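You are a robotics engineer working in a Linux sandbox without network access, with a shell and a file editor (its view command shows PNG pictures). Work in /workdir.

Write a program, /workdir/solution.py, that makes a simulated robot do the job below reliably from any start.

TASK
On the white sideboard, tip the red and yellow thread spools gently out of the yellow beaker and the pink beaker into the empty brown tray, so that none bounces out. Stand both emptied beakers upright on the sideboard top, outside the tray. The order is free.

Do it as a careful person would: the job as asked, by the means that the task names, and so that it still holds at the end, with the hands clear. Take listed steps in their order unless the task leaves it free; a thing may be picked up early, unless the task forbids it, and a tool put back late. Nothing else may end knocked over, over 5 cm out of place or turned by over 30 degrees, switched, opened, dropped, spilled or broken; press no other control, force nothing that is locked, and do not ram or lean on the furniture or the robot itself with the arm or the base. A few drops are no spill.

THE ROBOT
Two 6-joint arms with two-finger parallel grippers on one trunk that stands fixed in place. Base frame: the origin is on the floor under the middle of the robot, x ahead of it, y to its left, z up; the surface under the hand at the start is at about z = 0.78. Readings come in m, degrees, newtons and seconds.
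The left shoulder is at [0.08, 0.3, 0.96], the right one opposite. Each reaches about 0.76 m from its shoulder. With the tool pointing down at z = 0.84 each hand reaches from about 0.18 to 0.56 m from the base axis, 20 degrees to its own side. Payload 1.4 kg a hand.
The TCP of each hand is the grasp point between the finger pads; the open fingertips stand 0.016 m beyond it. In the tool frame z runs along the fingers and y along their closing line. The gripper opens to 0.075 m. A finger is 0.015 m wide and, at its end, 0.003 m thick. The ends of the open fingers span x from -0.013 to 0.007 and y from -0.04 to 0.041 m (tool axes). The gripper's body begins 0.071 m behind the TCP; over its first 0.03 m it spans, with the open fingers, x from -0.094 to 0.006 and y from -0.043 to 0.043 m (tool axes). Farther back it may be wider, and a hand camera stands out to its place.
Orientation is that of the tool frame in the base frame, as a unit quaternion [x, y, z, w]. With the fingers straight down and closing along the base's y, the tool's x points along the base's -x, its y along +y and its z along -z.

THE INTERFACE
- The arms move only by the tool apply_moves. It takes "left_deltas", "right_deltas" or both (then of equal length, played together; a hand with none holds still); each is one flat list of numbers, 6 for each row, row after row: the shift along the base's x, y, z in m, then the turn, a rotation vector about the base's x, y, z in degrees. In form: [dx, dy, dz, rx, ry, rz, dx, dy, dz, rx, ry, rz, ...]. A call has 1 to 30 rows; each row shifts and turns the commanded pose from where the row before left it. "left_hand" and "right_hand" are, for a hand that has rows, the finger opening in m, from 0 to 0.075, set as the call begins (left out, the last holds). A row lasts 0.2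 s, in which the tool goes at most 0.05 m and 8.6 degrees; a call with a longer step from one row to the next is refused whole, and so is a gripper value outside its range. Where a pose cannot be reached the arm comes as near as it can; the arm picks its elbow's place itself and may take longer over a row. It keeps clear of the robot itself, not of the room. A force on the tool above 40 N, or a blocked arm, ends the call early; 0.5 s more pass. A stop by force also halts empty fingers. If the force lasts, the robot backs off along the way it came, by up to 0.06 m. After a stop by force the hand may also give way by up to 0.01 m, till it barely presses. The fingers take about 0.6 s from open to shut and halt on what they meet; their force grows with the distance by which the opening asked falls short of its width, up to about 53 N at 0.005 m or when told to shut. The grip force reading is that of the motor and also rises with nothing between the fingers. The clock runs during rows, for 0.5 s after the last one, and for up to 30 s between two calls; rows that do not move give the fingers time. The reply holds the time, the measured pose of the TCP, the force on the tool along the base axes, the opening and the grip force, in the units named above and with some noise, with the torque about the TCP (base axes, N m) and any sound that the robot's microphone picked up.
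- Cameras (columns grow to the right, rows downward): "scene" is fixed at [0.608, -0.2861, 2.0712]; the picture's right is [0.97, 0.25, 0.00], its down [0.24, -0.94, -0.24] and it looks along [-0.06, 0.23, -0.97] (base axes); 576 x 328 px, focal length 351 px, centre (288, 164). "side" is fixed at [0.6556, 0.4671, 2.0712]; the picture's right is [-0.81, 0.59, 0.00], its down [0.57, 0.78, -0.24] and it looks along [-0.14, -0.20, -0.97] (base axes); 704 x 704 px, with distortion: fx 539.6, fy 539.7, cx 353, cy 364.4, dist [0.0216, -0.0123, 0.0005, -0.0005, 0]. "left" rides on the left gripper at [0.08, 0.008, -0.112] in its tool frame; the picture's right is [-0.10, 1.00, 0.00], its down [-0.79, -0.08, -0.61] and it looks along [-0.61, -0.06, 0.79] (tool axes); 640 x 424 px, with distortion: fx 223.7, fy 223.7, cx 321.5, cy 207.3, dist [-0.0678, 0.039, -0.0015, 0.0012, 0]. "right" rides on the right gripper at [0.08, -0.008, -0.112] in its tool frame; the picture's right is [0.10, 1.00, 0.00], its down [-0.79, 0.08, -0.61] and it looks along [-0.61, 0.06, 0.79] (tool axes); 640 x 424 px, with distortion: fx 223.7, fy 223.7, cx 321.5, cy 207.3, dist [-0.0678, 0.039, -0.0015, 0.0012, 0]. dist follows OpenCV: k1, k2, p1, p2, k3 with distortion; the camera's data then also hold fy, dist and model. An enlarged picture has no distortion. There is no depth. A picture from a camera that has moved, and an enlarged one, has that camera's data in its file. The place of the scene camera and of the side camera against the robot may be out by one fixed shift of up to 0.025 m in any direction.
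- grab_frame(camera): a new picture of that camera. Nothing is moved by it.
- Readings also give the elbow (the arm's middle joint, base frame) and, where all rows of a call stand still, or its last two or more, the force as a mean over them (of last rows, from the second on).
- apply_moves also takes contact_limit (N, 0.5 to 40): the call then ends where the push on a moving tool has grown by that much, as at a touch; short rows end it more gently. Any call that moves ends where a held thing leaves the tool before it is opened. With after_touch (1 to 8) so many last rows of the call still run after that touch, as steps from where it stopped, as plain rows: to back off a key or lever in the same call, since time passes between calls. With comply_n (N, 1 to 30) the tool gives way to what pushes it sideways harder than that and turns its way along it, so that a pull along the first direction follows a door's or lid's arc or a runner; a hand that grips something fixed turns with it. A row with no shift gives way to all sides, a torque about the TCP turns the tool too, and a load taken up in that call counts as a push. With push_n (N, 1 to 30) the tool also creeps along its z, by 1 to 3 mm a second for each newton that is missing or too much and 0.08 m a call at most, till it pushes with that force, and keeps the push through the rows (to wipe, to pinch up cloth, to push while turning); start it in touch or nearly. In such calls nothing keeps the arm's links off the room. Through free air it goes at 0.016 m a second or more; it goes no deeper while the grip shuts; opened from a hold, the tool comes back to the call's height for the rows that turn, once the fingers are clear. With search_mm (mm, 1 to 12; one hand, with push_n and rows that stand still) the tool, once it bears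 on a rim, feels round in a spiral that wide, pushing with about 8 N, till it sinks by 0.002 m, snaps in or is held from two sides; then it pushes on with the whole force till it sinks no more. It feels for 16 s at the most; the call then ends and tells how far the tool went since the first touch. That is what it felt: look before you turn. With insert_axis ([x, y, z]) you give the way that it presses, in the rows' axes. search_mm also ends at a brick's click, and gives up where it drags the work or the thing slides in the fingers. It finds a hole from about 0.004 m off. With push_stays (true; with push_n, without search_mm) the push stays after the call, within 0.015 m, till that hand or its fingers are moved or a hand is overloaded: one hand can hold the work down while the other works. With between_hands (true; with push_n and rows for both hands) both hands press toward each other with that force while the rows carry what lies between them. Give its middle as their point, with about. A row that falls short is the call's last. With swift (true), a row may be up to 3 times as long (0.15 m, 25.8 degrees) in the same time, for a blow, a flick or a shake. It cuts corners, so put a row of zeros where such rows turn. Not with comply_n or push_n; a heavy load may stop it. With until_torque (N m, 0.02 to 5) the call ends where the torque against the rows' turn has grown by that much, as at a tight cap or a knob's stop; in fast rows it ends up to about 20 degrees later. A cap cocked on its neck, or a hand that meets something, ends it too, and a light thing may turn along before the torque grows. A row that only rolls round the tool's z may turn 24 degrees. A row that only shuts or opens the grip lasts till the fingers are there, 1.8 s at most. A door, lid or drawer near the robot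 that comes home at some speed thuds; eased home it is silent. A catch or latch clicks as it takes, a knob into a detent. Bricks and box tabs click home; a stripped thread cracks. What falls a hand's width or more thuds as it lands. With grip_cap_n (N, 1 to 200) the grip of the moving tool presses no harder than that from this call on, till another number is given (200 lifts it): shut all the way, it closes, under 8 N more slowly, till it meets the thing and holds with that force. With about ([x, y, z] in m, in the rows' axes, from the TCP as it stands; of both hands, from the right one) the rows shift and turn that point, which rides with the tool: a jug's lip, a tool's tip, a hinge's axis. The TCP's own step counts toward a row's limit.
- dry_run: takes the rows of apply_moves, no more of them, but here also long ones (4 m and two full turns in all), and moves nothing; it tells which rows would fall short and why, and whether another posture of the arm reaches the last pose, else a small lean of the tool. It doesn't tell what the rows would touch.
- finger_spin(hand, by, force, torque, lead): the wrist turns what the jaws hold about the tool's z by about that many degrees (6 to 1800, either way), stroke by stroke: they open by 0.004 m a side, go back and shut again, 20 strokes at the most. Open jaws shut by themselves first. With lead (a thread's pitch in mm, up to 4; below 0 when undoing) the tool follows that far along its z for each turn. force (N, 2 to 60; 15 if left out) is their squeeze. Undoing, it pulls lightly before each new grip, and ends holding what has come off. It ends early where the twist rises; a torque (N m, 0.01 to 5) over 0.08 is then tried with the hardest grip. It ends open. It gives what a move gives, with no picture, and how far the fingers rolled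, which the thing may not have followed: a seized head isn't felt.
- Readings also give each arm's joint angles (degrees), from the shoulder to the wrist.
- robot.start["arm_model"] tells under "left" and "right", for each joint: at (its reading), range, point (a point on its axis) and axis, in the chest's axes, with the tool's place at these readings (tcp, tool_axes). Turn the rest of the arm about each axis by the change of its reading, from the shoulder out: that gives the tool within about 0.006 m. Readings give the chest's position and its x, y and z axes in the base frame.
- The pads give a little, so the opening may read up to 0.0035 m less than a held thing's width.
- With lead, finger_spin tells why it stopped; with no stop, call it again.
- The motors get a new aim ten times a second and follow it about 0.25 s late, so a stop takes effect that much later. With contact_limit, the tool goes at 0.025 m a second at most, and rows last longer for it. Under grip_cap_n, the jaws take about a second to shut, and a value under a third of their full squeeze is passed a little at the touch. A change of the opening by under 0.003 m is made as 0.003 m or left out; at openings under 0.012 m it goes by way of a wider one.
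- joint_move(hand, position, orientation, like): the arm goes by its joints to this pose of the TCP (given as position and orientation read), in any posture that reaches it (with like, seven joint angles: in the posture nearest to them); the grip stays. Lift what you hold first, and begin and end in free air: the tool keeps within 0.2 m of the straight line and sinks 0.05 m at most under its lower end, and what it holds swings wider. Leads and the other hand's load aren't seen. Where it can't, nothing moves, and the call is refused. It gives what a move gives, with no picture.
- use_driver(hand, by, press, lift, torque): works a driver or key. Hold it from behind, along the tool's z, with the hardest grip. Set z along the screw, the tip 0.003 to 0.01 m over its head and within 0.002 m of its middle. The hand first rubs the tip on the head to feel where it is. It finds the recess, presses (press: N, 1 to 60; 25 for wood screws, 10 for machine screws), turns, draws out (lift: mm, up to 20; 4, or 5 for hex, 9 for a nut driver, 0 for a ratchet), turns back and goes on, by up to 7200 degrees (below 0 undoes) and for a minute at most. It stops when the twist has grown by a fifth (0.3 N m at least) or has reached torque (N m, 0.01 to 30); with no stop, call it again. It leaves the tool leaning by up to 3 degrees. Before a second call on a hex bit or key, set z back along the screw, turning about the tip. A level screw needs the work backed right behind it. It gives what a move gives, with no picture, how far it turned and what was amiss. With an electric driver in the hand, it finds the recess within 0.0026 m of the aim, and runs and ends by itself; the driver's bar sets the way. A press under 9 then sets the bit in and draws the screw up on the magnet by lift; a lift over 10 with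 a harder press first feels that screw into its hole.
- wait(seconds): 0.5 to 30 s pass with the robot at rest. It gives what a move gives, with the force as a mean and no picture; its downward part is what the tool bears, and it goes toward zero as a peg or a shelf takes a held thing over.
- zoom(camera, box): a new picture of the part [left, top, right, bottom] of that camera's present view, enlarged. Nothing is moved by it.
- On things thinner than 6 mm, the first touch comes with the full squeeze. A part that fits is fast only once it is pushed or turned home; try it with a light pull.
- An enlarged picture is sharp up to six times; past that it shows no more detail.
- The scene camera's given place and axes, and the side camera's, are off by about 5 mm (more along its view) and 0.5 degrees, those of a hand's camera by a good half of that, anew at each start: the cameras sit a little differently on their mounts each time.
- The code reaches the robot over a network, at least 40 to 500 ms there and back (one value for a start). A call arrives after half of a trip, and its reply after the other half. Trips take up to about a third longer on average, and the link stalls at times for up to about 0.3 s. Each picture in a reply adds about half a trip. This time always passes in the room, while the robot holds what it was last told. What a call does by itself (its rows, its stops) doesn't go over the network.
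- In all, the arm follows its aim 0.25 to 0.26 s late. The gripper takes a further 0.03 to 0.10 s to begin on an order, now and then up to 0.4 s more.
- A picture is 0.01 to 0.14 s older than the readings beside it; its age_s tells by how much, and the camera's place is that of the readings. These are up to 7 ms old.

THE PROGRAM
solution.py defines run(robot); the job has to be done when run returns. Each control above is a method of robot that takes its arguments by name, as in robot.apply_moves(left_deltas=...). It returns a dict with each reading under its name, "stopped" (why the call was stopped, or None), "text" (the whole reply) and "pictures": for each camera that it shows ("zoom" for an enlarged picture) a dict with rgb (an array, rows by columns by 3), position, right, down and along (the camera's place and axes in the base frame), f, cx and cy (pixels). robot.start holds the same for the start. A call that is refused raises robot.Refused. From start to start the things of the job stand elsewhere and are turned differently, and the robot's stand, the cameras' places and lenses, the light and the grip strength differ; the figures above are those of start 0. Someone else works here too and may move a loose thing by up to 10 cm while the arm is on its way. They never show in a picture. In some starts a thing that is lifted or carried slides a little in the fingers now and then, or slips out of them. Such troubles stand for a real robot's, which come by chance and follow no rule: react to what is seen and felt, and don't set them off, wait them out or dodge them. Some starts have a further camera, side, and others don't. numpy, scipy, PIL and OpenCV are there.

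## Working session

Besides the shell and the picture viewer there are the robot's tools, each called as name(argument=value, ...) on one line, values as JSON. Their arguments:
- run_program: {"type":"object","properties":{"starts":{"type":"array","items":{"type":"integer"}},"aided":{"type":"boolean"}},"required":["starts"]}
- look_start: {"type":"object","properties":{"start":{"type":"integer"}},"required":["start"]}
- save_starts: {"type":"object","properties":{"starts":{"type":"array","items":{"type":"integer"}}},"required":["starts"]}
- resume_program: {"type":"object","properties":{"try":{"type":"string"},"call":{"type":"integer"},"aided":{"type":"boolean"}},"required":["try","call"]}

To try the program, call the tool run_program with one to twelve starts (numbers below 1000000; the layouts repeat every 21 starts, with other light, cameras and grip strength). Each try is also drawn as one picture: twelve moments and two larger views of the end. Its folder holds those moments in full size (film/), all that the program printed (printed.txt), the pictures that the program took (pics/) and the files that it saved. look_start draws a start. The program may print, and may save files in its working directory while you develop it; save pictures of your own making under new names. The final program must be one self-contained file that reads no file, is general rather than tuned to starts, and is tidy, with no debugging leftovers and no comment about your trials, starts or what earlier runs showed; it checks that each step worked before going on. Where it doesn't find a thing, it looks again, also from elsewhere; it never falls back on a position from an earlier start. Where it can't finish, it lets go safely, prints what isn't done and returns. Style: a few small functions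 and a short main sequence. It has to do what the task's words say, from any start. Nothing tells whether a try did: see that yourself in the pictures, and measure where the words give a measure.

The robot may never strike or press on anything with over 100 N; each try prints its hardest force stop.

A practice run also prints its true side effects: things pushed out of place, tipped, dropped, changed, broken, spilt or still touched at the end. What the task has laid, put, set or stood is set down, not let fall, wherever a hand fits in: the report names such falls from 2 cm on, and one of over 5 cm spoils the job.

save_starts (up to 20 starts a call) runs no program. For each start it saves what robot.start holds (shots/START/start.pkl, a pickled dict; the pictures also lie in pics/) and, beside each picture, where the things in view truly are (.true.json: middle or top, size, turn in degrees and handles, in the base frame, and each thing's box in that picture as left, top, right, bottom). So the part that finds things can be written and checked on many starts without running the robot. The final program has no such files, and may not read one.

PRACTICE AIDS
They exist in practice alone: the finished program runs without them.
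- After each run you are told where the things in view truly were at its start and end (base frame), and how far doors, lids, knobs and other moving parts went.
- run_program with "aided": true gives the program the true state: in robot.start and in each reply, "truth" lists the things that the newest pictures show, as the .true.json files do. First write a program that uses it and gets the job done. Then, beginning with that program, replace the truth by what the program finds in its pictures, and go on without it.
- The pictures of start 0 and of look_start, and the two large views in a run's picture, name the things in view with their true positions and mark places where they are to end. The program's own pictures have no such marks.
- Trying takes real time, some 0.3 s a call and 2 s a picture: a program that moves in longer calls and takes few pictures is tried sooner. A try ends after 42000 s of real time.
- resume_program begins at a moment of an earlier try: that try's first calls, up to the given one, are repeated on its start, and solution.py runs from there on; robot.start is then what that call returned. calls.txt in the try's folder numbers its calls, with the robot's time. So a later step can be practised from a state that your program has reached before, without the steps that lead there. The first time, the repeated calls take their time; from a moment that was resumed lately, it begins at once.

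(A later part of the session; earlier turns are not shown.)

```bash
cd /workdir/dev && cat p1_base.py p2_see.py
```

```text
"""Tips the thread spools out of two beakers into the tray and stands the beakers back on the sideboard.

Poses are 4 x 4 matrices in the base frame, lengths are in metres and angles in degrees.
The fixed cameras give the layout; the hand's own camera guides every grip, pour and set-down.
"""
from collections import Counter
from dataclasses import dataclass

import cv2
import numpy as np
from numpy.linalg import inv, norm
from scipy import ndimage
from scipy.spatial.transform import Rotation

TOP = 0.78
BEAKER_HEIGHT, FOOT_RADIUS, RIM_RADIUS = 0.085, 0.027, 0.0345
SPOOL_RADIUS, THREAD_LENGTH = 0.0135, 0.043
TRAY_SIZE, TRAY_HEIGHT, TRAY_WALL, TRAY_FLOOR = np.array([0.30, 0.20]), 0.04, 0.008, 0.004
OPEN, GRIP_FORCE = 0.075, 15
UP = np.array([0.0, 0.0, 1.0])

CELL = 0.004
GRID = np.stack(np.meshgrid(np.arange(0.2, 0.95, CELL), np.arange(-0.6, 0.6, CELL), indexing="ij"), -1)
WORK_AREA = (np.abs(GRID - [0.53, 0]) < [0.23, 0.5]).all(-1)

# Lowest hue, highest hue and least saturation, relative to the sideboard's white.
COLOURS = {"yellow": (66, 105, 0.3), "pink": (-70, 22, 0.13), "brown": (18, 59, 0.21), "red": (-15, 27, 0.4)}


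class Trouble(Exception):
    """A step didn't go as planned."""


# Geometry

def unit(vector):
    return vector / norm(vector, axis=-1, keepdims=True)


def heading_of(vector):
    return np.degrees(np.arctan2(vector[..., 1], vector[..., 0]))


def shift(x=0.0, y=0.0, z=0.0):
    offset = np.stack(np.broadcast_arrays(x, y, z), -1)
    pose = np.tile(np.eye(4), offset.shape[:-1] + (1, 1))
    pose[..., :3, 3] = offset
    return pose


def turn(order, *angles):
    angles = np.stack(np.broadcast_arrays(*angles), -1)
    pose = shift(np.zeros(angles.shape[:-1]))
    rotation = Rotation.from_euler(order, angles.reshape(-1, len(order)), degrees=True)
    pose[..., :3, :3] = rotation.as_matrix().reshape(angles.shape[:-1] + (3, 3))
    return pose


def pose_of(position, rotation):
    pose = shift(*position)
    pose[:3, :3] = rotation.as_matrix()
    return pose


def placed(pose, points):
    return points @ np.swapaxes(pose[..., :3, :3], -1, -2) + pose[..., None, :3, 3]


def step_between(start, end):
    """The shift and the rotation vector that lead from one pose to another."""
    spin = Rotation.from_matrix(end[:3, :3] @ start[:3, :3].T).as_rotvec(degrees=True)
    return end[:3, 3] - start[:3, 3], spin


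def close(first, second, metres, degrees):
    offset, spin = step_between(first, second)
    return norm(offset) < metres and norm(spin) < degrees


def upright(pose):
    return pose[2, 2] > 0.95


def combinations(*choices):
    return [values.ravel() for values in np.meshgrid(*choices, indexing="ij")]


def ring(radius, height, count):
    angles = np.linspace(0, 2 * np.pi, count, endpoint=False)
    return np.stack([radius * np.cos(angles), radius * np.sin(angles), np.full(count, height)], 1)


def cone(foot, top, length, rings=2, count=32):
    return np.vstack([ring(*level, count) for level in np.linspace([foot, -length / 2], [top, length / 2], rings)])


def slab(size, height, rounding):
    corners = placed(turn("Z", 11.25), ring(rounding, 0, 16))
    edge = corners + np.sign(corners) * [*(size / 2 - rounding), 0]
    return np.vstack([edge - UP * height / 2, edge + UP * height / 2])


def level(height):
    return np.dstack([GRID, np.full(GRID.shape[:2], height)])


def cells(points):
    index = np.round((points[..., :2] - GRID[0, 0]) / CELL).astype(int)
    return np.clip(index[..., 0], 0, GRID.shape[0] - 1), np.clip(index[..., 1], 0, GRID.shape[1] - 1)


def hull_mask(shape, pixels):
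    hull = cv2.convexHull(np.clip(pixels, -3000, 3000).round().astype(np.int32))
    return cv2.fillConvexPoly(np.zeros(shape, np.uint8), hull, 1) > 0


def footprint(points):
    return hull_mask(GRID.shape[:2], (points[:, 1::-1] - GRID[0, 0, ::-1]) / CELL)


def distance_from(mask):
    return ndimage.distance_transform_edt(~mask) * CELL if mask.any() else np.ones(mask.shape)


def clearance(poses, points, heights):
    """How far the points stay above a height map, for each pose."""
    points = placed(poses, points)
    return (points[..., 2] - heights[cells(points)]).min(-1)


# The things of the job and the hand

@dataclass(eq=False)
class Thing:
    name: str
    colour: str
    shape: np.ndarray  # points of its convex hull, about its middle
    size: float        # about a third of its width
    rests: list        # the turns in which it may rest
    sure: float = 0.6  # the score from which a fit counts as a find

    def swollen(self, by):
        return self.shape + by * unit(self.shape)


LYING = 90 - np.degrees(np.arctan2(RIM_RADIUS - FOOT_RADIUS, BEAKER_HEIGHT))
TRAY = Thing("brown tray", "brown", slab(TRAY_SIZE, TRAY_HEIGHT, 0.01), 0.06,
             [*turn("Z", np.arange(0, 180, 30))], 0.5)
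BEAKERS = [Thing(colour + " beaker", colour, cone(FOOT_RADIUS, RIM_RADIUS, BEAKER_HEIGHT), 0.022,
                 [np.eye(4), *turn("ZY", np.arange(0, 360, 45), LYING)]) for colour in ("pink", "yellow")]
SPOOLS = [Thing(colour + " spool", colour, cone(SPOOL_RADIUS, SPOOL_RADIUS, THREAD_LENGTH), 0.01,
                [np.eye(4), *turn("ZY", np.arange(0, 180, 45), 90)]) for colour in ("red", "yellow")]
SPOOL_END = Thing("spool end", "white", cone(0.014, 0.014, 0.003), 0.009, [np.eye(4)], 0.8)

# Points on the outside of the gripper, its camera and the wrist, in the tool frame.
FINGERS = np.array([(x, side * y, z) for side in (-1, 1) for x, y, z in (
    (0.007, 0.04, 0.016), (-0.013, 0.04, 0.016), (0.006, 0.045, -0.005), (0.006, 0.05, -0.025),
    (0.006, 0.055, -0.045), (0.006, 0.06, -0.065), (-0.029, 0.042, -0.012), (-0.045, 0.045, -0.04),
    (-0.07, 0.05, -0.058), (-0.094, 0.055, -0.066), (-0.094, 0.033, -0.066), (-0.094, 0.01, -0.071))])
CAMERA = np.array([(x, side * y, z) for side in (-1, 1) for x, y, z in (
    (0.102, 0.018, -0.118), (0.088, 0.018, -0.136), (0.075, 0.018, -0.105), (0.05, 0.008, -0.12))])
WRIST = np.vstack([ring(0.033, -0.13, 6), ring(0.07, -0.17, 12)]) - [0.044, 0, 0]
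HAND = np.vstack([FINGERS, CAMERA, WRIST])

# The tool pointing along x with its camera underneath, and the grips that follow from it in a thing's frame.
LEVEL = turn("Y", 90)
SIDE_GRIP = shift(z=0.06 - BEAKER_HEIGHT / 2) @ turn("Y", 26) @ LEVEL
TOP_GRIPS = LEVEL @ turn("YZ", *combinations([-15, 0, 15], [0, 180]))
SPOOL_GRIPS = np.vstack([TOP_GRIPS, turn("Y", 90) @ TOP_GRIPS]) @ shift(z=-0.007)


def resting(thing, x, y, rest, floor=TOP):
    """The pose of a thing that rests on the floor with its middle above x, y."""
    return shift(x, y, floor - placed(rest, thing.shape)[..., 2].min(-1)) @ rest


# Seeing

def sample(image, pixels):
    return cv2.remap(image, np.clip(pixels, -9, 9999).astype(np.float32), None, cv2.INTER_LINEAR)


def camera_pose(picture):
    axes = np.transpose([picture["right"], picture["down"], picture["along"]])
    return pose_of(picture["position"], Rotation.from_matrix(axes))


def project(picture, points):
    local = (points - picture["position"]) @ np.transpose([picture["right"], picture["down"], picture["along"]])
    return local[..., :2] / np.maximum(local[..., 2:], 0.01) * picture["f"] + [picture["cx"], picture["cy"]]


def smoothed(picture):
    return cv2.GaussianBlur(picture["rgb"].astype(np.float32), (0, 0), 0.7) + 6


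def colours_of(picture):
    """Red over green, green over blue and brightness, as logarithms."""
    rgb = smoothed(picture)
    return np.log(np.dstack([rgb[..., :2] / rgb[..., 1:], rgb.max(-1)]))


def white_among(colours):
    """The commonest of the brighter colours."""
    colours = colours[colours[:, 2] >= np.median(colours[:, 2])]
    white = np.median(colours, 0)
    for _ in range(3):
        apart = norm(colours[:, :2] - white[:2], axis=-1)
        white = np.median(colours[apart <= np.median(apart)], 0)
    return white


class View:
    """A new picture of a camera, or of the part that shows some points, in colours relative to the sideboard."""

    def __init__(self, robot, camera, points=None):
        whole = robot.start["pictures"][camera]
        size = whole["rgb"].shape[1::-1]
        box = np.r_[0, 0, size]
        if points is not None:
            pixels = project(whole, points)
            part = np.clip(np.r_[pixels.min(0), pixels.max(0)], 0, size * 2)
            box = part if min(part[2:] - part[:2]) > 30 else box
        self.camera = camera
        self.picture = robot.zoom(camera=camera, box=box.round().astype(int).tolist())["pictures"]["zoom"]
        self.position = np.array(self.picture["position"])
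        # How far the sideboard's height and level may seem to be off.
        self.doubt = (0.015, 4, 4) if camera in ("left", "right") else (0.004, 0.5, 0.5)
        self.tones = np.sqrt(smoothed(self.picture))
        colours = colours_of(self.picture)
        cast = white_among(colours_of(whole).reshape(-1, 3))
        top = self.at(colours, level(TOP))[WORK_AREA & (GRID[..., 0] > 0.46)]
        top = top[(top[:, 2] > 0) & (norm(top[:, :2] - cast[:2], axis=-1) < 0.15)]
        colours -= white_among(top) if len(top) > 500 else np.r_[cast[:2], np.percentile(colours[..., 2], 75)]
        self.hue, self.saturation, self.value = heading_of(colours), norm(colours[..., :2], axis=-1), colours[..., 2]

    def pixels(self, points):
        return project(self.picture, points)

    def at(self, image, points):
        return sample(image, self.pixels(points))

    def mask(self, points):
        return hull_mask(self.value.shape, self.pixels(points))

    def likeness(self, colour):
        """How well each pixel matches a colour, from 0 to 1."""
        if colour == "white":
            margins = [1 - self.saturation / 0.2, (self.value + 0.6) / 0.3]
        else:
            low, high, least = COLOURS[colour]
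            within = np.radians(np.minimum(self.hue - low, high - self.hue)) * self.saturation
            margins = [within / 0.08, self.saturation / least - 1, (self.value + 1.9) / 0.5]
        return np.clip(0.5 + np.min(margins, 0), 0, 1).astype(np.float32)


def body_likeness(view, thing):
    """How well each pixel matches a thing; what lies in the tray counts as tray."""
    likeness = view.likeness(thing.colour)
    if thing is TRAY:
        solid = cv2.morphologyEx((likeness > 0.5).astype(np.uint8), cv2.MORPH_CLOSE, np.ones((7, 7)))
        likeness[ndimage.binary_erosion(ndimage.binary_fill_holes(solid), iterations=2)] = 1
    return likeness


def outline(view, points, count=96):
    """Spots spread evenly along the outline of a convex body, and their outward normals in the picture."""
    pixels = view.pixels(points)
    hull = cv2.convexHull(pixels.astype(np.float32), returnPoints=False).ravel()
    following = np.roll(hull, -1)
    sides = pixels[following] - pixels[hull]
    ends = np.r_[0, np.cumsum(norm(sides, axis=1))]
    along = np.interp((np.arange(count) + 0.5) / count * ends[-1], ends, np.arange(len(ends)))
    side, part = along.astype(int), along[:, None] % 1
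    return points[hull[side]] * (1 - part) + points[following[side]] * part, unit(sides[side, ::-1] * [1, -1])


def nearest_edges(view, likeness, visible, pixels, normals, width, grain):
    """For each pixel: how far out along its normal the colour ends, how clearly, and whether it is in view."""
    reach = int(2 * width / grain) + 6
    steps = np.arange(-reach, reach + 1) * grain / 2
    lines = pixels[:, None] + steps[:, None] * normals[:, None]
    seen = ndimage.minimum_filter1d(sample(visible, lines) > 0.99, 5, axis=1)
    fall = ndimage.correlate1d(sample(likeness, lines), np.r_[[1] * 6, 0, [-1] * 6] / 6, axis=1)
    sharpness = norm(np.gradient(sample(view.tones, lines), axis=1), axis=-1)
    edge = np.maximum(fall, 0) * np.sqrt(sharpness) * seen * np.exp(-0.5 * (steps / width) ** 2)
    best = edge.argmax(1)
    trust = np.clip(2 * fall[np.arange(len(best)), best] - 0.4, 0, 1) * (edge.max(1) > 0)
    return steps[best], trust, seen[:, reach]


def fit(view, likeness, visible, thing, pose, leeway, pivot):
    """Moves a thing till its outline lies on the edges of its colour; gives the pose and the share that does."""
    scale, moved = np.r_[leeway[:3], np.radians(leeway[3:])], np.zeros(6)
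    per_metre = view.picture["f"] / norm(pose[:3, 3] - view.position)
    grain = max(1.0, 0.0007 * per_metre)
    for width in np.geomspace(max(thing.size * per_metre, 3 * grain), 3 * grain, 8):
        spots, normals = outline(view, placed(pose, thing.shape))
        pixels = view.pixels(spots)
        gaps, trust, seen = nearest_edges(view, likeness, visible, pixels, normals, width, grain)
        weights = trust / (1 + (3 * gaps / width) ** 2) / (3 * grain) ** 2
        middle = pose[:3, 3] if pivot is None else pivot
        axes = np.eye(3) if thing is TRAY else np.eye(3) - np.outer(pose[:3, 2], pose[:3, 2])
        motions = np.vstack([np.eye(3)[:, None] + 0 * spots, np.cross(axes[:, None], spots - middle)])
        slopes = ((view.pixels(spots + 1e-5 * motions) - pixels) * normals).sum(-1) / 1e-5 * scale[:, None]
        step = np.linalg.solve(slopes * weights @ slopes.T + np.eye(6), slopes @ (weights * gaps) - moved)
        moved += step
        offset, spin = np.split(step * scale, 2)
        pose = pose_of(middle + offset, Rotation.from_rotvec(spin @ axes)) @ shift(*-middle) @ pose
    least_in_view = 0.3 if pivot is not None else 0.7
    return pose, (trust * (np.abs(gaps) <= 2 * grain)).sum() / max(seen.sum(), least_in_view * len(seen))


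def mouth_agreement(view, likeness, beaker, pose):
    """A bonus if a beaker is dark where this pose puts its mouth, less a penalty if its wall is off colour."""
    points = placed(pose, beaker.shape)
    rim = points[len(points) // 2:]
    body = cv2.erode(view.mask(points).astype(np.uint8), np.ones((5, 5))) > 0
    if body.sum() < 20:
        return -1.0
    mouth = view.mask(rim)[body] & ((view.position - rim[0]) @ pose[:3, 2] > 0)
    dark = view.value[body] < np.percentile(view.value[body], 90) - 0.8
    darkness = (2.0 * mouth - 1) @ dark / max(dark.sum(), 0.1 * len(dark))
    return 0.15 * darkness - 0.5 * ((1 - likeness[body]) * ~mouth).mean()


def flange_agreement(view, likeness, pose):
    """A bonus if the thread's colour fills a spool in this pose and stops at both flanges, else a penalty."""
    facing = unit(placed(inv(pose), view.position[None])[0] * [1, 1, 0]) * SPOOL_RADIUS
    heights = np.array([[-0.027, -0.025, -0.023], [-0.012, 0, 0.012], [0.023, 0.025, 0.027]])
    first, thread, last = view.at(likeness, placed(pose, facing + heights[..., None] * UP)).min(1)
    return 0.5 * min(thread, 1 - first, 1 - last) - 0.4


def best_fit(view, thing, guesses, leeway, least=0.45, hidden=False, pivot=None):
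    """The best pose that fitting from the guesses leads to, or None if the picture bears none of them out."""
    likeness = body_likeness(view, thing)
    visible = np.ones_like(likeness) - hidden
    best, best_score = None, least
    for guess in guesses:
        pose, score = fit(view, likeness, visible, thing, guess, leeway, pivot)
        if thing in BEAKERS:
            score += mouth_agreement(view, likeness, thing, pose)
        if thing in SPOOLS:
            score += flange_agreement(view, likeness, pose)
        if score > best_score:
            best, best_score = pose, score
    return best


def find(view, thing, region, hidden=False, floor=TOP):
    """Looks for a thing, in any way that it may rest, at the strongest patches of its colour in a region."""
    colour = view.at(body_likeness(view, thing) * ~np.asarray(hidden), level(floor + min(thing.size, 0.02) * 1.5))
    smooth = ndimage.gaussian_filter(colour * region, thing.size / CELL)
    peaks = (smooth == ndimage.maximum_filter(smooth, int(3 * thing.size / CELL))) & (smooth > 0.25)
    places = GRID[peaks][np.argsort(-smooth[peaks])[:8]]
    guesses = [resting(thing, x, y, rest, floor) for x, y in places for rest in thing.rests]
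    return best_fit(view, thing, guesses, (0.03, 0.03, *view.doubt, 25), thing.sure, hidden)
```

```bash
cd /workdir/dev && cat p3_arm.py
```

```text
# Moving

class Arm:
    """One arm: its kinematics, its readings and its basic moves."""

    def __init__(self, robot, side):
        self.robot, self.side = robot, side
        model = robot.start["arm_model"][side]
        used = np.any(model["axis"], axis=1)
        joints = np.array(model["point"])[used] + robot.start["chest position"]
        tool = pose_of(np.add(model["tcp"], robot.start["chest position"]),
                       Rotation.from_matrix(np.transpose(model["tool_axes"])))
        wrist = joints[5] + tool[:3, 2] * ((joints[4] - joints[5]) @ tool[:3, 2])
        self.base = np.r_[joints[0, :2], joints[1, 2]]
        self.links = norm(np.diff([self.base, *joints[1:4], wrist], axis=0), axis=1)
        self.wrist = shift(*placed(inv(tool), wrist[None])[0]) @ inv(LEVEL)
        angles = self.angles(tool)
        link = turn("ZY", angles[0], angles[1:4].sum())[:3]
        axes = np.array([UP, link[:, 1], link[:, 1], link[:, 1], link[:, 2], tool[:3, 2]])
        signs = np.sign((np.array(model["axis"])[used] * axes).sum(1))
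        spans = np.array(model["range"])[used] - np.array(model["at"])[used, None]
        self.limits = np.sort(angles[:, None] + signs[:, None] * spans, axis=1)
        self.limits[2, 0] = max(self.limits[2, 0], 10.0)
        self.read(robot.start)
        self.mount = inv(self.pose) @ camera_pose(robot.start["pictures"][side])
        self.command, self.aim_off, self.shut = self.pose, np.zeros(3), False
        self.parking = shift(*self.base) @ turn("Z", 80 if side == "left" else -80) @ shift(0.27, 0, 0.04)
        self.parking = self.parking @ turn("Y", 55) @ LEVEL

    def angles(self, pose):
        """The joint angles for one or many poses of the tool; NaN beyond the arm's reach."""
        offset, upper, fore, hand = self.links
        wrist = shift(*-self.base) @ pose @ self.wrist
        swing = heading_of(wrist[..., :3, 3])
        wrist = turn("Z", -swing) @ wrist
        pitch = (np.arctan2(-wrist[..., 2, 0], wrist[..., 0, 0]) + np.pi / 2) % (2 * np.pi) - np.pi / 2
        yaw = np.arcsin(np.clip(wrist[..., 1, 0], -1, 1))
        roll = np.arctan2(-wrist[..., 1, 2], wrist[..., 1, 1])
        ahead, below = wrist[..., 0, 3] - offset - hand * np.cos(pitch), -wrist[..., 2, 3] - hand * np.sin(pitch)
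        cosine = (ahead ** 2 + below ** 2 - upper ** 2 - fore ** 2) / (2 * upper * fore)
        elbow = np.arccos(np.where(np.abs(cosine) < 1, cosine, np.nan))
        shoulder = np.arctan2(below, ahead) - np.arctan2(fore * np.sin(elbow), upper + fore * np.cos(elbow))
        return np.stack([swing, *np.degrees([shoulder, elbow, pitch - shoulder - elbow, yaw, roll])], -1)

    def pose_at(self, angles):
        pose = shift(*self.base) @ turn("Z", angles[0])
        for length, pitch in zip(self.links, [0, *angles[1:4]]):
            pose = pose @ turn("Y", pitch) @ shift(length)
        return pose @ turn("ZX", *angles[4:]) @ inv(self.wrist)

    def slack(self, pose):
        """Degrees left to the nearest joint limit; negative where the pose is out of reach."""
        angles = self.angles(pose)
        return np.nan_to_num(np.minimum(angles - self.limits[:, 0], self.limits[:, 1] - angles).min(-1), nan=-90)

    def heading_to(self, pose):
        return heading_of(pose[..., :3, 3] - self.base)

    def lookout(self, x, y):
        """A pose from which the hand's camera looks down at a place on the sideboard."""
        place = shift(x, y, TOP)
        return place @ turn("Z", self.heading_to(place)) @ shift(-0.1, 0, 0.19) @ turn("Y", 60) @ LEVEL

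    def read(self, reply):
        self.pose = pose_of(reply[self.side + "_position"], Rotation.from_quat(reply[self.side + "_orientation"]))
        self.width = reply[self.side + "_width"]

    def look(self):
        view = View(self.robot, self.side)
        self.pose = camera_pose(view.picture) @ inv(self.mount)
        return view

    def follow(self, poses, step=0.025, spin_step=6.0, rest=2, **options):
        """Runs straight through the poses, then rests for some rows."""
        rows, last = [], self.command
        for pose in poses:
            offset, spin = step_between(last, pose)
            count = int(max(norm(offset) / step, norm(spin) / spin_step)) + 1
            rows += [np.r_[offset, spin] / count] * count
            last = pose
        rows += [np.zeros(6)] * rest
        for first in range(0, len(rows), 30):
            deltas = np.ravel(rows[first:first + 30]).tolist()
            reply = self.robot.apply_moves(**{self.side + "_deltas": deltas}, **options)
            self.read(reply)
            if reply["stopped"]:
                self.command, self.aim_off = self.pose, np.zeros(3)
                raise Trouble(f"the {self.side} arm was stopped: {reply['stopped']}")
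        self.command = last

    def glide(self, poses, step=0.012, spin_step=4.0):
        """Goes to one pose after the other and aims each off by what the soft joints fell short of the last."""
        for pose in poses:
            self.follow([shift(*self.aim_off) @ pose], step, spin_step)
            self.aim_off = np.clip(self.aim_off + 0.7 * (pose - self.pose)[:3, 3], -0.015, 0.015)

    def travel(self, goal, heights=TOP, points=HAND):
        """Turns all joints evenly to a pose; on the way the hand doesn't dip, and its points stay above the heights."""
        start, end = self.angles(self.command), self.angles(goal)
        if np.isnan(start + end).any():
            path = np.array([self.command, goal])
        else:
            count = int(np.abs(end - start).max() / 5) + 2
            path = np.array([self.pose_at(angles) for angles in np.linspace(start, end, count)])
        lowest = placed(path[[0, -1]], points)[..., 2].min()
        lifts = np.maximum(-clearance(path, points, np.maximum(heights, np.full(WORK_AREA.shape, lowest))), 0)
        self.aim_off = np.zeros(3)
        speeds = (0.025, 6.0) if self.shut else (0.04, 8.0)
        self.follow([*shift(z=ndimage.maximum_filter1d(lifts, 3)) @ path, goal], *speeds)

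    def lower(self, depth):
        """Sinks by that much at most, till what the hand holds stands on something."""
        try:
            self.follow([shift(z=-depth) @ self.command], step=0.003, contact_limit=6)
        except Trouble:
            pass

    def grip(self):
        self.shut = True
        self.follow([], rest=8, grip_cap_n=GRIP_FORCE, **{self.side + "_hand": 0.0})

    def holding(self):
        """Whether the fingers, told once more to shut, stop on something."""
        if self.shut:
            self.grip()
        return self.shut and self.width > 0.015

    def release(self):
        """Opens the fingers and draws them back."""
        if self.shut:
            self.shut = False
            self.follow([], rest=4, **{self.side + "_hand": OPEN})
        self.follow([self.command @ shift(z=-0.07)], step=0.012, rest=0)

    def park(self):
        """Takes the empty hand up and aside, out of the cameras' view."""
        if not close(self.command, self.parking, 0.01, 2):
            self.travel(self.parking, TOP + 0.12)
```

```bash
cd /workdir/dev && cat p4_job.py tail.py
```

```text
# The layout

class Layout:
    """Where the things are. The hands may see them a little shifted, as the cameras' places are not exact."""

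    def __init__(self, robot, arms):
        self.robot, self.arms = robot, arms
        self.poses, self.homes = {}, {}
        self.filled = self.changed = self.first_looks = None

    def fixed_views(self):
        area = np.vstack([level(TOP)[WORK_AREA], level(TOP + BEAKER_HEIGHT)[WORK_AREA]])
        for camera in ("scene", "side"):
            if camera in self.robot.start["pictures"]:
                yield View(self.robot, camera, area)

    def all_views(self):
        yield from self.fixed_views()
        for arm in self.arms:
            for y in (0.0, arm.base[1]):
                arm.travel(arm.lookout(0.53, y), TOP + 0.12)
                yield arm.look()
            arm.park()

    def tray_in(self, view):
        """The tray's pose, or None, and the closest view of it that this camera gives."""
        tray = find(view, TRAY, WORK_AREA)
        if tray is None or view.camera in ("left", "right"):
            return tray, view
        near = View(self.robot, view.camera, placed(tray, TRAY.shape * [1.2, 1.3, 2]))
        closer = best_fit(near, TRAY, [tray], (0.01, 0.01, *view.doubt, 3))
        return tray if closer is None else closer, near

    def note_tray(self, view, tray):
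        """Keeps the tray's pose and the part of its floor that something covers."""
        opening = view.mask(placed(tray, slab(TRAY_SIZE - TRAY_WALL, 0, 0.01) + UP * TRAY_HEIGHT / 2))
        bare = view.likeness(TRAY.colour) * opening
        low, high = (view.at(bare, level(tray[2, 3] + height)) < 0.5 for height in (-0.012, 0.004))
        floor = footprint(placed(tray, slab(TRAY_SIZE - 0.03, 0, 0.01)))
        self.poses[TRAY] = resting(TRAY, *tray[:2, 3], turn("Z", heading_of(tray[:3, 0])))
        self.filled = ndimage.binary_opening(low & high & floor, np.ones((4, 4)))

    def check_tray(self):
        """Finds the tray anew, without moving an arm; its spools go with it."""
        for view in self.fixed_views():
            tray, near = self.tray_in(view)
            if tray is not None:
                if not same_place(tray, self.poses[TRAY]):
                    self.poses = {thing: pose for thing, pose in self.poses.items() if not self.in_tray(thing)}
                    self.note_tray(near, tray)
                return

    def note_changes(self, view):
        """Keeps where the sideboard has changed since the first look: a spilled spool can only be there."""
        looks = view.at(view.tones, level(TOP + SPOOL_RADIUS))
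        self.first_looks = looks if self.first_looks is None else self.first_looks
        change = ndimage.uniform_filter(norm(looks - self.first_looks, axis=-1), 3)
        self.changed = WORK_AREA & (distance_from(change > 2.5) < 0.02)

    def note_things(self, view):
        """Adds what a view shows of the things that have not been found yet."""
        tray, near = self.tray_in(view)
        if tray is not None and TRAY not in self.poses:
            self.note_tray(near, tray)
        if TRAY not in self.poses:
            return
        tray = self.poses[TRAY] if tray is None else tray
        offset, inside = shift(*(self.poses[TRAY] - tray)[:2, 3]), footprint(placed(tray, TRAY.shape))
        searches = [(beaker, beaker, *where, TOP) for beaker in BEAKERS
                    for where in ((view, WORK_AREA & ~inside), (near, inside))]
        searches += [(spool, spool, *where, TOP) for spool in SPOOLS
                     for where in ((near, inside), (view, self.changed & ~inside))]
        searches += [(spool, SPOOL_END, near, inside, TOP + THREAD_LENGTH) for spool in SPOOLS]
        for thing, sign, shown, region, floor in searches:
            if thing not in self.poses:
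                known = [shown.mask(placed(inv(offset) @ pose, other.swollen(0.008)))
                         for other, pose in self.poses.items() if other is not TRAY]
                pose = find(shown, sign, region, np.any(known, axis=0), floor)
                if pose is not None:
                    self.poses[thing] = shift(z=(TOP - floor) / 2) @ offset @ pose

    def survey(self, spools_out):
        """Finds everything anew, from one viewpoint after another till nothing is missing."""
        self.poses = {}
        for view in self.all_views():
            if view.camera == "scene":
                self.note_changes(view)
            self.note_things(view)
            if all(thing in self.poses for thing in (TRAY, *BEAKERS)) and self.spools_seen() >= spools_out:
                break
        for arm in self.arms:
            arm.park()
        for beaker in BEAKERS:
            if self.standing(beaker) or (beaker in self.poses and beaker not in self.homes):
                self.homes[beaker] = self.poses[beaker][:2, 3]

    def spools_seen(self):
        return sum(spool in self.poses for spool in SPOOLS)

    def in_tray(self, thing):
        return thing in self.poses and self.tray_depth()[cells(self.poses[thing][:3, 3])] > 0

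    def standing(self, beaker):
        return beaker in self.poses and upright(self.poses[beaker]) and not self.in_tray(beaker)

    def tray_depth(self):
        """How far each cell lies within the tray's outline."""
        local = placed(inv(self.poses[TRAY]), level(TOP))[..., :2]
        return (TRAY_SIZE / 2 - np.abs(local)).min(-1)

    def heights(self, without, margin=0.0):
        """The height of what stands on each cell or within a margin of it, leaving one thing out."""
        depth, filled = self.tray_depth(), self.filled
        if without in self.poses:
            filled = filled & (distance_from(footprint(placed(self.poses[without], without.shape))) > 0.015)
        heights = TOP + np.select([depth < 0, depth < TRAY_WALL, filled], [0, TRAY_HEIGHT, 0.03], TRAY_FLOOR)
        for thing, pose in self.poses.items():
            if thing not in (TRAY, without):
                points = placed(pose, thing.swollen(0.004))
                heights = np.maximum(heights, footprint(points) * (points[:, 2].max() + TRAY_FLOOR))
        size = 2 * round(margin / CELL) + 1
        return cv2.dilate(heights, cv2.getStructuringElement(cv2.MORPH_ELLIPSE, (size, size)))

    def free_spot(self, beaker, room):
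        """The place near a beaker's own that best leaves this much room round its middle."""
        away = GRID - self.homes[beaker]
        shortfall = np.maximum(room - distance_from(self.heights(beaker) > TOP), 0)
        cost = norm(away, axis=-1) + 3 * shortfall + (away[..., 0] < -0.01)
        return GRID.reshape(-1, 2)[cost.argmin()]


def same_place(tray, other):
    return any(close(tray, other @ turn("Z", half), 0.012, 3) for half in (0, 180))


# Taking and putting

def hand_costs(arm, layout, thing, hands):
    """How poor each pose of the hand is for taking or leaving a thing; infinite where it can't be used."""
    ways = hands[..., None, :, :] @ shift(z=[0, -0.045, -0.09])
    slack = arm.slack(ways).min(-1)
    tight = [clearance(ways, HAND, layout.heights(thing, margin)).min(-1) < 0.003 for margin in (0.004, 0.016, 0.032)]
    costs = (np.abs(arm.angles(hands)[..., 4]) / 60 + 4 * np.abs(hands[..., 2, 1])
             + np.maximum(15 - slack, 0) / 10 + 0.7 * tight[1] + 0.35 * tight[2])
    return np.where((slack < 2) | tight[0], np.inf, costs)


def cheapest(costs, what):
    if not np.isfinite(costs.min()):
        raise Trouble(f"there is no way to {what}")
    return np.unravel_index(costs.argmin(), costs.shape)


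def spun(pose):
    """A round thing's pose, turned all the way about its own axis in steps."""
    return pose @ turn("Z", np.arange(0, 360, 10))


def examine(arm, layout, thing):
    """Looks at a thing from close by; gives its pose as the hand sees it."""
    expected = layout.poses[thing][:3, 3]
    arm.travel(arm.lookout(*expected[:2]), TOP + 0.12)
    seen = find(arm.look(), thing, norm(GRID - expected[:2], axis=-1) < 0.09)
    if seen is None or norm(seen[:2, 3] - expected[:2]) > 0.06:
        raise Trouble(f"the {thing.name} is no longer where it was")
    return seen


def grip_costs(arm, layout, thing, seen, grips):
    there = resting(thing, *layout.poses[thing][:2, 3], shift(*-seen[:3, 3]) @ seen,
                    TOP + TRAY_FLOOR * layout.in_tray(thing))
    return hand_costs(arm, layout, thing, spun(there)[:, None] @ grips)


class Load:
    """A thing in the hand: held is its pose in the tool frame, offset leads from the layout to the hand's view."""

    def __init__(self, arm, thing, held, offset):
        self.arm, self.thing, self.held, self.offset = arm, thing, held, offset

    def check(self):
        """Sees how the thing sits in the fingers now; gives the view."""
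        view = self.arm.look()
        slides, pivots = combinations([0, -0.018, 0.018], [0, -15, 15])
        guesses = self.arm.pose @ turn("Y", pivots) @ self.held @ shift(z=slides)
        seen = best_fit(view, self.thing, guesses, (0.01, 0.01, 0.01, 8, 8, 8))
        if seen is not None:
            self.held = inv(self.arm.pose) @ seen
        elif not self.arm.holding():
            raise Trouble(f"the {self.thing.name} has slipped out of the hand")
        return view

    def points(self):
        """The hand's points and the thing's, in the tool frame."""
        first, last = np.split(self.thing.shape[::2], 2)
        return np.vstack([HAND, placed(self.held, np.vstack(np.linspace(first, last, 4)))])

    def carry(self, layout, goal):
        self.arm.travel(goal, layout.heights(self.thing, 0.035) + 0.025, self.points())


def take(arm, layout, thing, seen, grips):
    """Closes in on a thing by sight, grips it and lifts it."""
    spin, choice = cheapest(grip_costs(arm, layout, thing, seen, grips), f"grip the {thing.name}")
    seen, grip = spun(seen)[spin], grips[choice]
    arm.travel(seen @ grip @ shift(z=-0.09))
    for back, tolerance in ((0.055, 0.025), (0.0, 0.015), (0.0, 0.015)):
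        guesses = shift(*combinations([0, -0.012, 0.012], [0, -0.012, 0.012])) @ seen
        last, seen = seen, best_fit(arm.look(), thing, guesses, (0.01, 0.01, 0.01, 4, 4, 4 if upright(seen) else 10))
        if seen is None or not close(seen, last, tolerance, 25):
            raise Trouble(f"the {thing.name} has moved as the hand came near")
        arm.glide([seen @ grip @ shift(z=-back)] * (2 if back else 1))
    arm.grip()
    if arm.width < 0.015:
        raise Trouble(f"the fingers missed the {thing.name}")
    load = Load(arm, thing, inv(arm.pose) @ seen, shift(*(seen - layout.poses[thing])[:3, 3]))
    arm.follow([shift(z=0.08) @ arm.command], step=0.012)
    load.check()
    return load


def put(layout, load, targets, costs=0.0):
    """Sets the load down in the best of the target poses and lets go."""
    arm = load.arm

    def hand_above(height):
        hands = targets @ inv(load.held)
        scraping = np.maximum(TOP + 0.016 - placed(hands, CAMERA)[..., 2].min(-1), 0)
        total = hand_costs(arm, layout, load.thing, hands) + costs + 100 * scraping
        return shift(z=height) @ load.offset @ hands[cheapest(total, f"set the {load.thing.name} down")]

    load.carry(layout, hand_above(0.07))
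    load.check()
    arm.glide([hand_above(0.04), hand_above(0.012)])
    arm.lower(0.03)
    arm.release()


def stand(layout, load):
    """Stands a beaker up at its own place; if it has slid in the fingers, it may have to land leaning a little."""
    layout.check_tray()
    spot = layout.free_spot(load.thing, RIM_RADIUS + 0.04)
    headings, leans = combinations(np.arange(0, 360, 10), np.arange(-12, 21, 4))
    put(layout, load, resting(load.thing, *spot, turn("ZY", headings, leans)), np.abs(leans) / 10)


# Pouring

# The beaker's tilt at each stage, and how far its lip is drawn back by then. The first stage is a look from above.
TILTS = np.array([80, 88, 97, 103, 108, 113, 118, 124, 130, 130])
DRAWS = np.array([0, 0, 0, 0, 0, 0, 0, 0.004, 0.01, 0.025])


def lane_costs(layout, beaker, lips, headings):
    """How short of bare tray floor a spool would be that leaves the lip at each place in each direction."""
    depth, heights = layout.tray_depth(), layout.heights(beaker)
    gaps = distance_from((heights > TOP + 0.01) & (depth > TRAY_WALL))
    ways = turn("Z", headings)[:, :2, 0]
    lane = cells(lips[:, None, None] + ways[:, None] * np.array([0, 0.02, 0.04, 0.055, 0.08])[:, None])
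    return np.maximum(0.025 - gaps[lane].min(-1), 0) + np.maximum(0.04 - depth[lane][..., :4].min(-1), 0)


def plan_pour(layout, load, correction):
    """The hand's poses at all stages, for the place and direction that let the lip come lowest over bare floor."""
    arm, points = load.arm, load.points()
    headings, rolls = combinations(np.arange(0, 360, 10), [-30, -15, 0, 15, 30])
    about_lip = (turn("Z", headings)[:, None] @ shift(-DRAWS) @ turn("Y", TILTS)
                 @ shift(-RIM_RADIUS, 0, -BEAKER_HEIGHT / 2) @ turn("Z", rolls)[:, None] @ inv(load.held))
    lips = GRID[::3, ::3][layout.tray_depth()[::3, ::3] > 0.03]
    lanes = lane_costs(layout, load.thing, lips, headings)
    reachable = arm.slack(correction @ shift(*lips.T, TOP + 0.03)[:, None] @ about_lip[:, 5]) > 0
    lanes = np.where(reachable, lanes, np.inf)
    place, way = np.unravel_index(np.argsort(lanes, axis=None, kind="stable")[:4000], lanes.shape)
    hands = shift(*lips[place].T, TOP)[:, None] @ about_lip[way]
    near, wide = (np.maximum(layout.heights(load.thing, margin), (TOP + TRAY_HEIGHT) * (layout.tray_depth() < 0))
                  for margin in (0.012, 0.035))
    lifts = 0.012 - clearance(hands, points, near)
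    lifts[:, 0] = 0.028 - clearance(hands[:, 0], points, wide)
    lifts[:, 1] = np.maximum(lifts[:, 1], (lifts[:, 0] + lifts[:, 2]) / 2)
    hands = correction @ shift(z=lifts) @ hands
    slack = arm.slack(hands).min(1)
    journey = np.abs(arm.angles(hands[:, 0]) - arm.angles(arm.command)).max(-1)
    costs = (lifts[:, 3:9] @ [0.2, 0.3, 0.4, 0.3, 0.2, 0.1] + 2 * lanes[place, way]
             + 0.002 * np.maximum(10 - slack, 0) + 1e-4 * (np.abs(rolls[way]) + np.nan_to_num(journey)))
    return hands[cheapest(np.where(slack > 2, costs, np.inf), f"tip the {load.thing.name} over the tray")]


def tray_below(layout, load, view):
    """The tray's pose as the pouring hand sees it, or None if it is not where the layout has it."""
    arm, expected = load.arm, layout.poses[TRAY]
    gripper = np.vstack([FINGERS, [(0.01, 0.03, -0.11), (0.01, -0.03, -0.11)]])
    hidden = view.mask(placed(arm.pose, gripper)) | view.mask(placed(arm.pose @ load.held, load.thing.swollen(0.004)))
    guesses = shift(*combinations([0, -0.05, 0.05], [0, -0.05, 0.05])) @ expected
    seen = best_fit(view, TRAY, guesses, (0.02, 0.02, 0.01, 3, 3, 3), 0.5, hidden, arm.pose[:3, 3])
    return seen if seen is not None and close(seen, expected, 0.055, 12) else None


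def aim_pour(layout, load):
    """Brings the beaker over the tray and gives the poses of the pour, corrected by the hand's view."""
    arm, lifted = load.arm, load.arm.command
    hands = plan_pour(layout, load, np.eye(4))
    for _ in range(5):
        load.carry(layout, hands[0])
        tray = tray_below(layout, load, load.check())
        if tray is None:
            load.carry(layout, lifted)
            layout.check_tray()
        hands = plan_pour(layout, load, np.eye(4) if tray is None else tray @ inv(layout.poses[TRAY]))
        if tray is not None and close(hands[0], arm.command, 0.06, 25):
            return hands
    raise Trouble("the hand's camera doesn't find the tray")


def pour(layout, load):
    """Tips the beaker slowly with its lip just above the tray's floor, draws it off the spool and rights it."""
    arm, hands = load.arm, aim_pour(layout, load)
    arm.glide(hands[:3])
    arm.glide(hands[3:], step=0.006, spin_step=1.0)
    arm.follow([*shift(z=0.03) @ hands[:1:-2], hands[0]], step=0.012, spin_step=4.0)


# The steps of the job

def empty(arm, layout, beaker):
    seen = examine(arm, layout, beaker)
    if not upright(seen):
        return raise_fallen(arm, layout, beaker, seen)
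    load = take(arm, layout, beaker, seen, SIDE_GRIP[None])
    lifted = arm.command
    try:
        pour(layout, load)
    finally:
        if arm.holding():
            load.carry(layout, lifted)
            stand(layout, load)


def raise_fallen(arm, layout, beaker, seen=None):
    """Stands a beaker up, or first lays it down again so that the hand can."""
    seen = examine(arm, layout, beaker) if seen is None else seen
    if grip_costs(arm, layout, beaker, seen, SIDE_GRIP[None]).min() < 3:
        return stand(layout, take(arm, layout, beaker, seen, SIDE_GRIP[None]))
    load = take(arm, layout, beaker, seen, TOP_GRIPS)
    targets = resting(beaker, *layout.free_spot(beaker, 0.09), turn("ZY", np.arange(0, 360, 15), LYING))
    put(layout, load, targets, hand_costs(arm, layout, beaker, targets @ SIDE_GRIP))


def gather(arm, layout, spool):
    """Lays a spool that has fallen out of a beaker into the tray."""
    seen = examine(arm, layout, spool)
    load = take(arm, layout, spool, seen, SPOOL_GRIPS)
    layout.check_tray()
    room = distance_from((layout.heights(spool) > TOP + 0.01) | (layout.tray_depth() < 0))[::3, ::3]
    rests = turn("ZY", np.arange(0, 360, 20), 90 * (abs(seen[2, 2]) < 0.7) + 180 * (seen[2, 2] < -0.7))
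    x, y = GRID[::3, ::3][room > 0.025].T[..., None]
    put(layout, load, resting(spool, x, y, rests, TOP + TRAY_FLOOR), -20 * room[room > 0.025][:, None])


def let_go(arm):
    """After trouble: sets down what the hand still holds, and takes the hand clear."""
    for move in (lambda: arm.holding() and arm.lower(0.2), arm.release, arm.park):
        try:
            move()
        except Trouble as trouble:
            print(trouble)


def steps_left(layout, tries, pours, emptied):
    """What is still to do, the most pressing first."""
    if TRAY not in layout.poses:
        return []
    steps = [(raise_fallen, beaker) for beaker in BEAKERS if beaker in layout.poses and not layout.standing(beaker)]
    steps += [(gather, spool) for spool in SPOOLS if spool in layout.poses and not layout.in_tray(spool)]
    steps += [(empty, beaker) for beaker in BEAKERS if layout.standing(beaker) and beaker not in emptied
              and pours[beaker] < (2 if layout.spools_seen() < len(SPOOLS) else 1)]
    return [step for step in steps if tries[step] < 6]


def report(layout):
    undone = [f"the {TRAY.name} was not found"] if TRAY not in layout.poses else (
        [f"the {spool.name} was not seen in the tray" for spool in SPOOLS if not layout.in_tray(spool)]
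        + [f"the {beaker.name} was not seen standing beside it" for beaker in BEAKERS if not layout.standing(beaker)])
    print("Not done: " + "; ".join(undone) if undone else "Done: both spools are in the tray, both beakers stand.")


def run(robot):
    arms = [Arm(robot, side) for side in ("left", "right")]
    layout, tries, pours, emptied = Layout(robot, arms), Counter(), Counter(), set()
    for arm in arms:
        arm.park()
    layout.survey(0)
    while steps := steps_left(layout, tries, pours, emptied):
        step, thing = steps[0]
        tries[step, thing] += 1
        arm = min(arms, key=lambda arm: norm(layout.poses[thing][:3, 3] - arm.base))
        spools_before = layout.spools_seen()
        try:
            step(arm, layout, thing)
            pours.update([thing] if step is empty else [])
            arm.park()
        except Trouble as trouble:
            print(trouble)
            let_go(arm)
        layout.survey(len({*pours, *emptied}))
        if thing in BEAKERS and layout.spools_seen() > spools_before:
            emptied.add(thing)
    report(layout)


# ---- development log (not part of the final program)
import pickle as _pk, time as _time, traceback as _tb, sys as _sys
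_LOG, _TXT, _ST = [], [], {}
def _say(*a): _TXT.append(' '.join(str(x) for x in a))
def _r(v, k=1000): return (np.asarray(v) * k).round().astype(int).tolist()
def _things(r):
    t = r.get('truth'); return t['things'] if isinstance(t, dict) else t
class _Robot:
    def __init__(s, r): s.r, s.start, s.n = r, r.start, 0
    def zoom(s, **k):
        r = s.r.zoom(**k); s.n += 1
        _LOG.append(dict(cam=k['camera'], pic=r['pictures']['zoom'], truth=_things(r), tag=_sys._getframe(2).f_code.co_name + '/' + _sys._getframe(3).f_code.co_name, fits=[], call=s.n))
        r['pictures']['zoom']['id'] = len(_LOG) - 1
        return r
    def apply_moves(s, **k):
        r = s.r.apply_moves(**k); s.n += 1
        if r['stopped']: _say('  STOP call', s.n, r['stopped'])
        _ST['reply'] = r
        return r
_fit0, _best0 = fit, best_fit
def fit(*a):
    r = _fit0(*a); v, l, _, th = a[:4]
    _ST['sc'].append(r[1] + (mouth_agreement(v, l, th, r[0]) if th in BEAKERS else flange_agreement(v, l, r[0]) if th in SPOOLS else 0)); return r
def best_fit(view, thing, *a, **k):
    _ST['sc'] = []; p = _best0(view, thing, *a, **k); e = _LOG[view.picture['id']]; sc = max(_ST['sc'], default=0)
    e['fits'].append((thing.name, p, sc)); out = ''
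    if p is not None:
        out = f"{_r(p[:3, 3])} tilt {np.degrees(np.arccos(np.clip(p[2, 2], -1, 1))):.0f}"
        ts = [t for t in e['truth'] or [] if thing.name.replace('spool end', 'a spool').split()[1] in t['name']]
        if ts:
            t = min(ts, key=lambda t: norm(p[:3, 3] - t['centre'])); out += f" err {_r(p[:3, 3] - t['centre'])} true tilt {t['tilt']}"
    if p is not None or sc > 0.45 or 'spool' not in thing.name: _say(f"  #{view.picture['id']} c{e['call']} {e['cam']} {e['tag']} {thing.name} {sc:.2f}", out)
    return p
def _wrap(name):
    f = globals()[name]
    def g(*a, **k):
        _say(name, *[x.name for x in a if isinstance(x, Thing)], 'c', _ST['robot'].n)
        try: return f(*a, **k)
        except Trouble as e: _say('  TROUBLE in', name, e); raise
    globals()[name] = g
for _n in ('empty', 'raise_fallen', 'gather', 'take', 'pour', 'put', 'let_go'): _wrap(_n)
_plan0, _lower0, _glide0, _check0 = plan_pour, Arm.lower, Arm.glide, Load.check
def plan_pour(layout, load, corr):
    t0 = _time.process_time(); h = _plan0(layout, load, corr); b = inv(corr) @ h @ load.held
    low = placed(b, load.thing.shape[32:])[..., 2].min(-1) - TOP
    _say('  plan at', _r(b[5, :2, 3]), 'head', round(heading_of(b[5, :3, 2])), 'lip', _r(low), 'slack', round(load.arm.slack(h).min()), f'{_time.process_time() - t0:.1f}s'); return h
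def _lower(s, d):
    z, c = s.pose[2, 3], s.command[2, 3]; _lower0(s, d); r = _ST['reply']
    _say('  lowered', _r(z - s.pose[2, 3]), 'force', r[s.side + '_force'], 'w', s.width)
def _glide(s, poses, **k):
    out = []
    for p in poses: _glide0(s, [p], **k); out.append(_r((s.pose - p)[:3, 3]))
    _say('  glide', *[','.join(map(str, o)) for o in out])
def _check(s):
    v = _check0(s); d = SIDE_GRIP @ s.held
    _say('  held', _r(d[:3, 3]), _r(np.degrees(np.arcsin(np.clip(d[:2, 2], -1, 1))), 1), 'w', s.arm.width); return v
Arm.lower, Arm.glide, Load.check = _lower, _glide, _check
_run0 = run
def run(robot):
    _ST['robot'] = _Robot(robot)
    try: _run0(_ST['robot'])
    except Exception: _say(_tb.format_exc()); print('CRASH', _TXT[-1][-300:])
    open('log.txt', 'w').write('\n'.join(_TXT) + '\n'); _pk.dump(_LOG, open('log.pkl', 'wb'))
```

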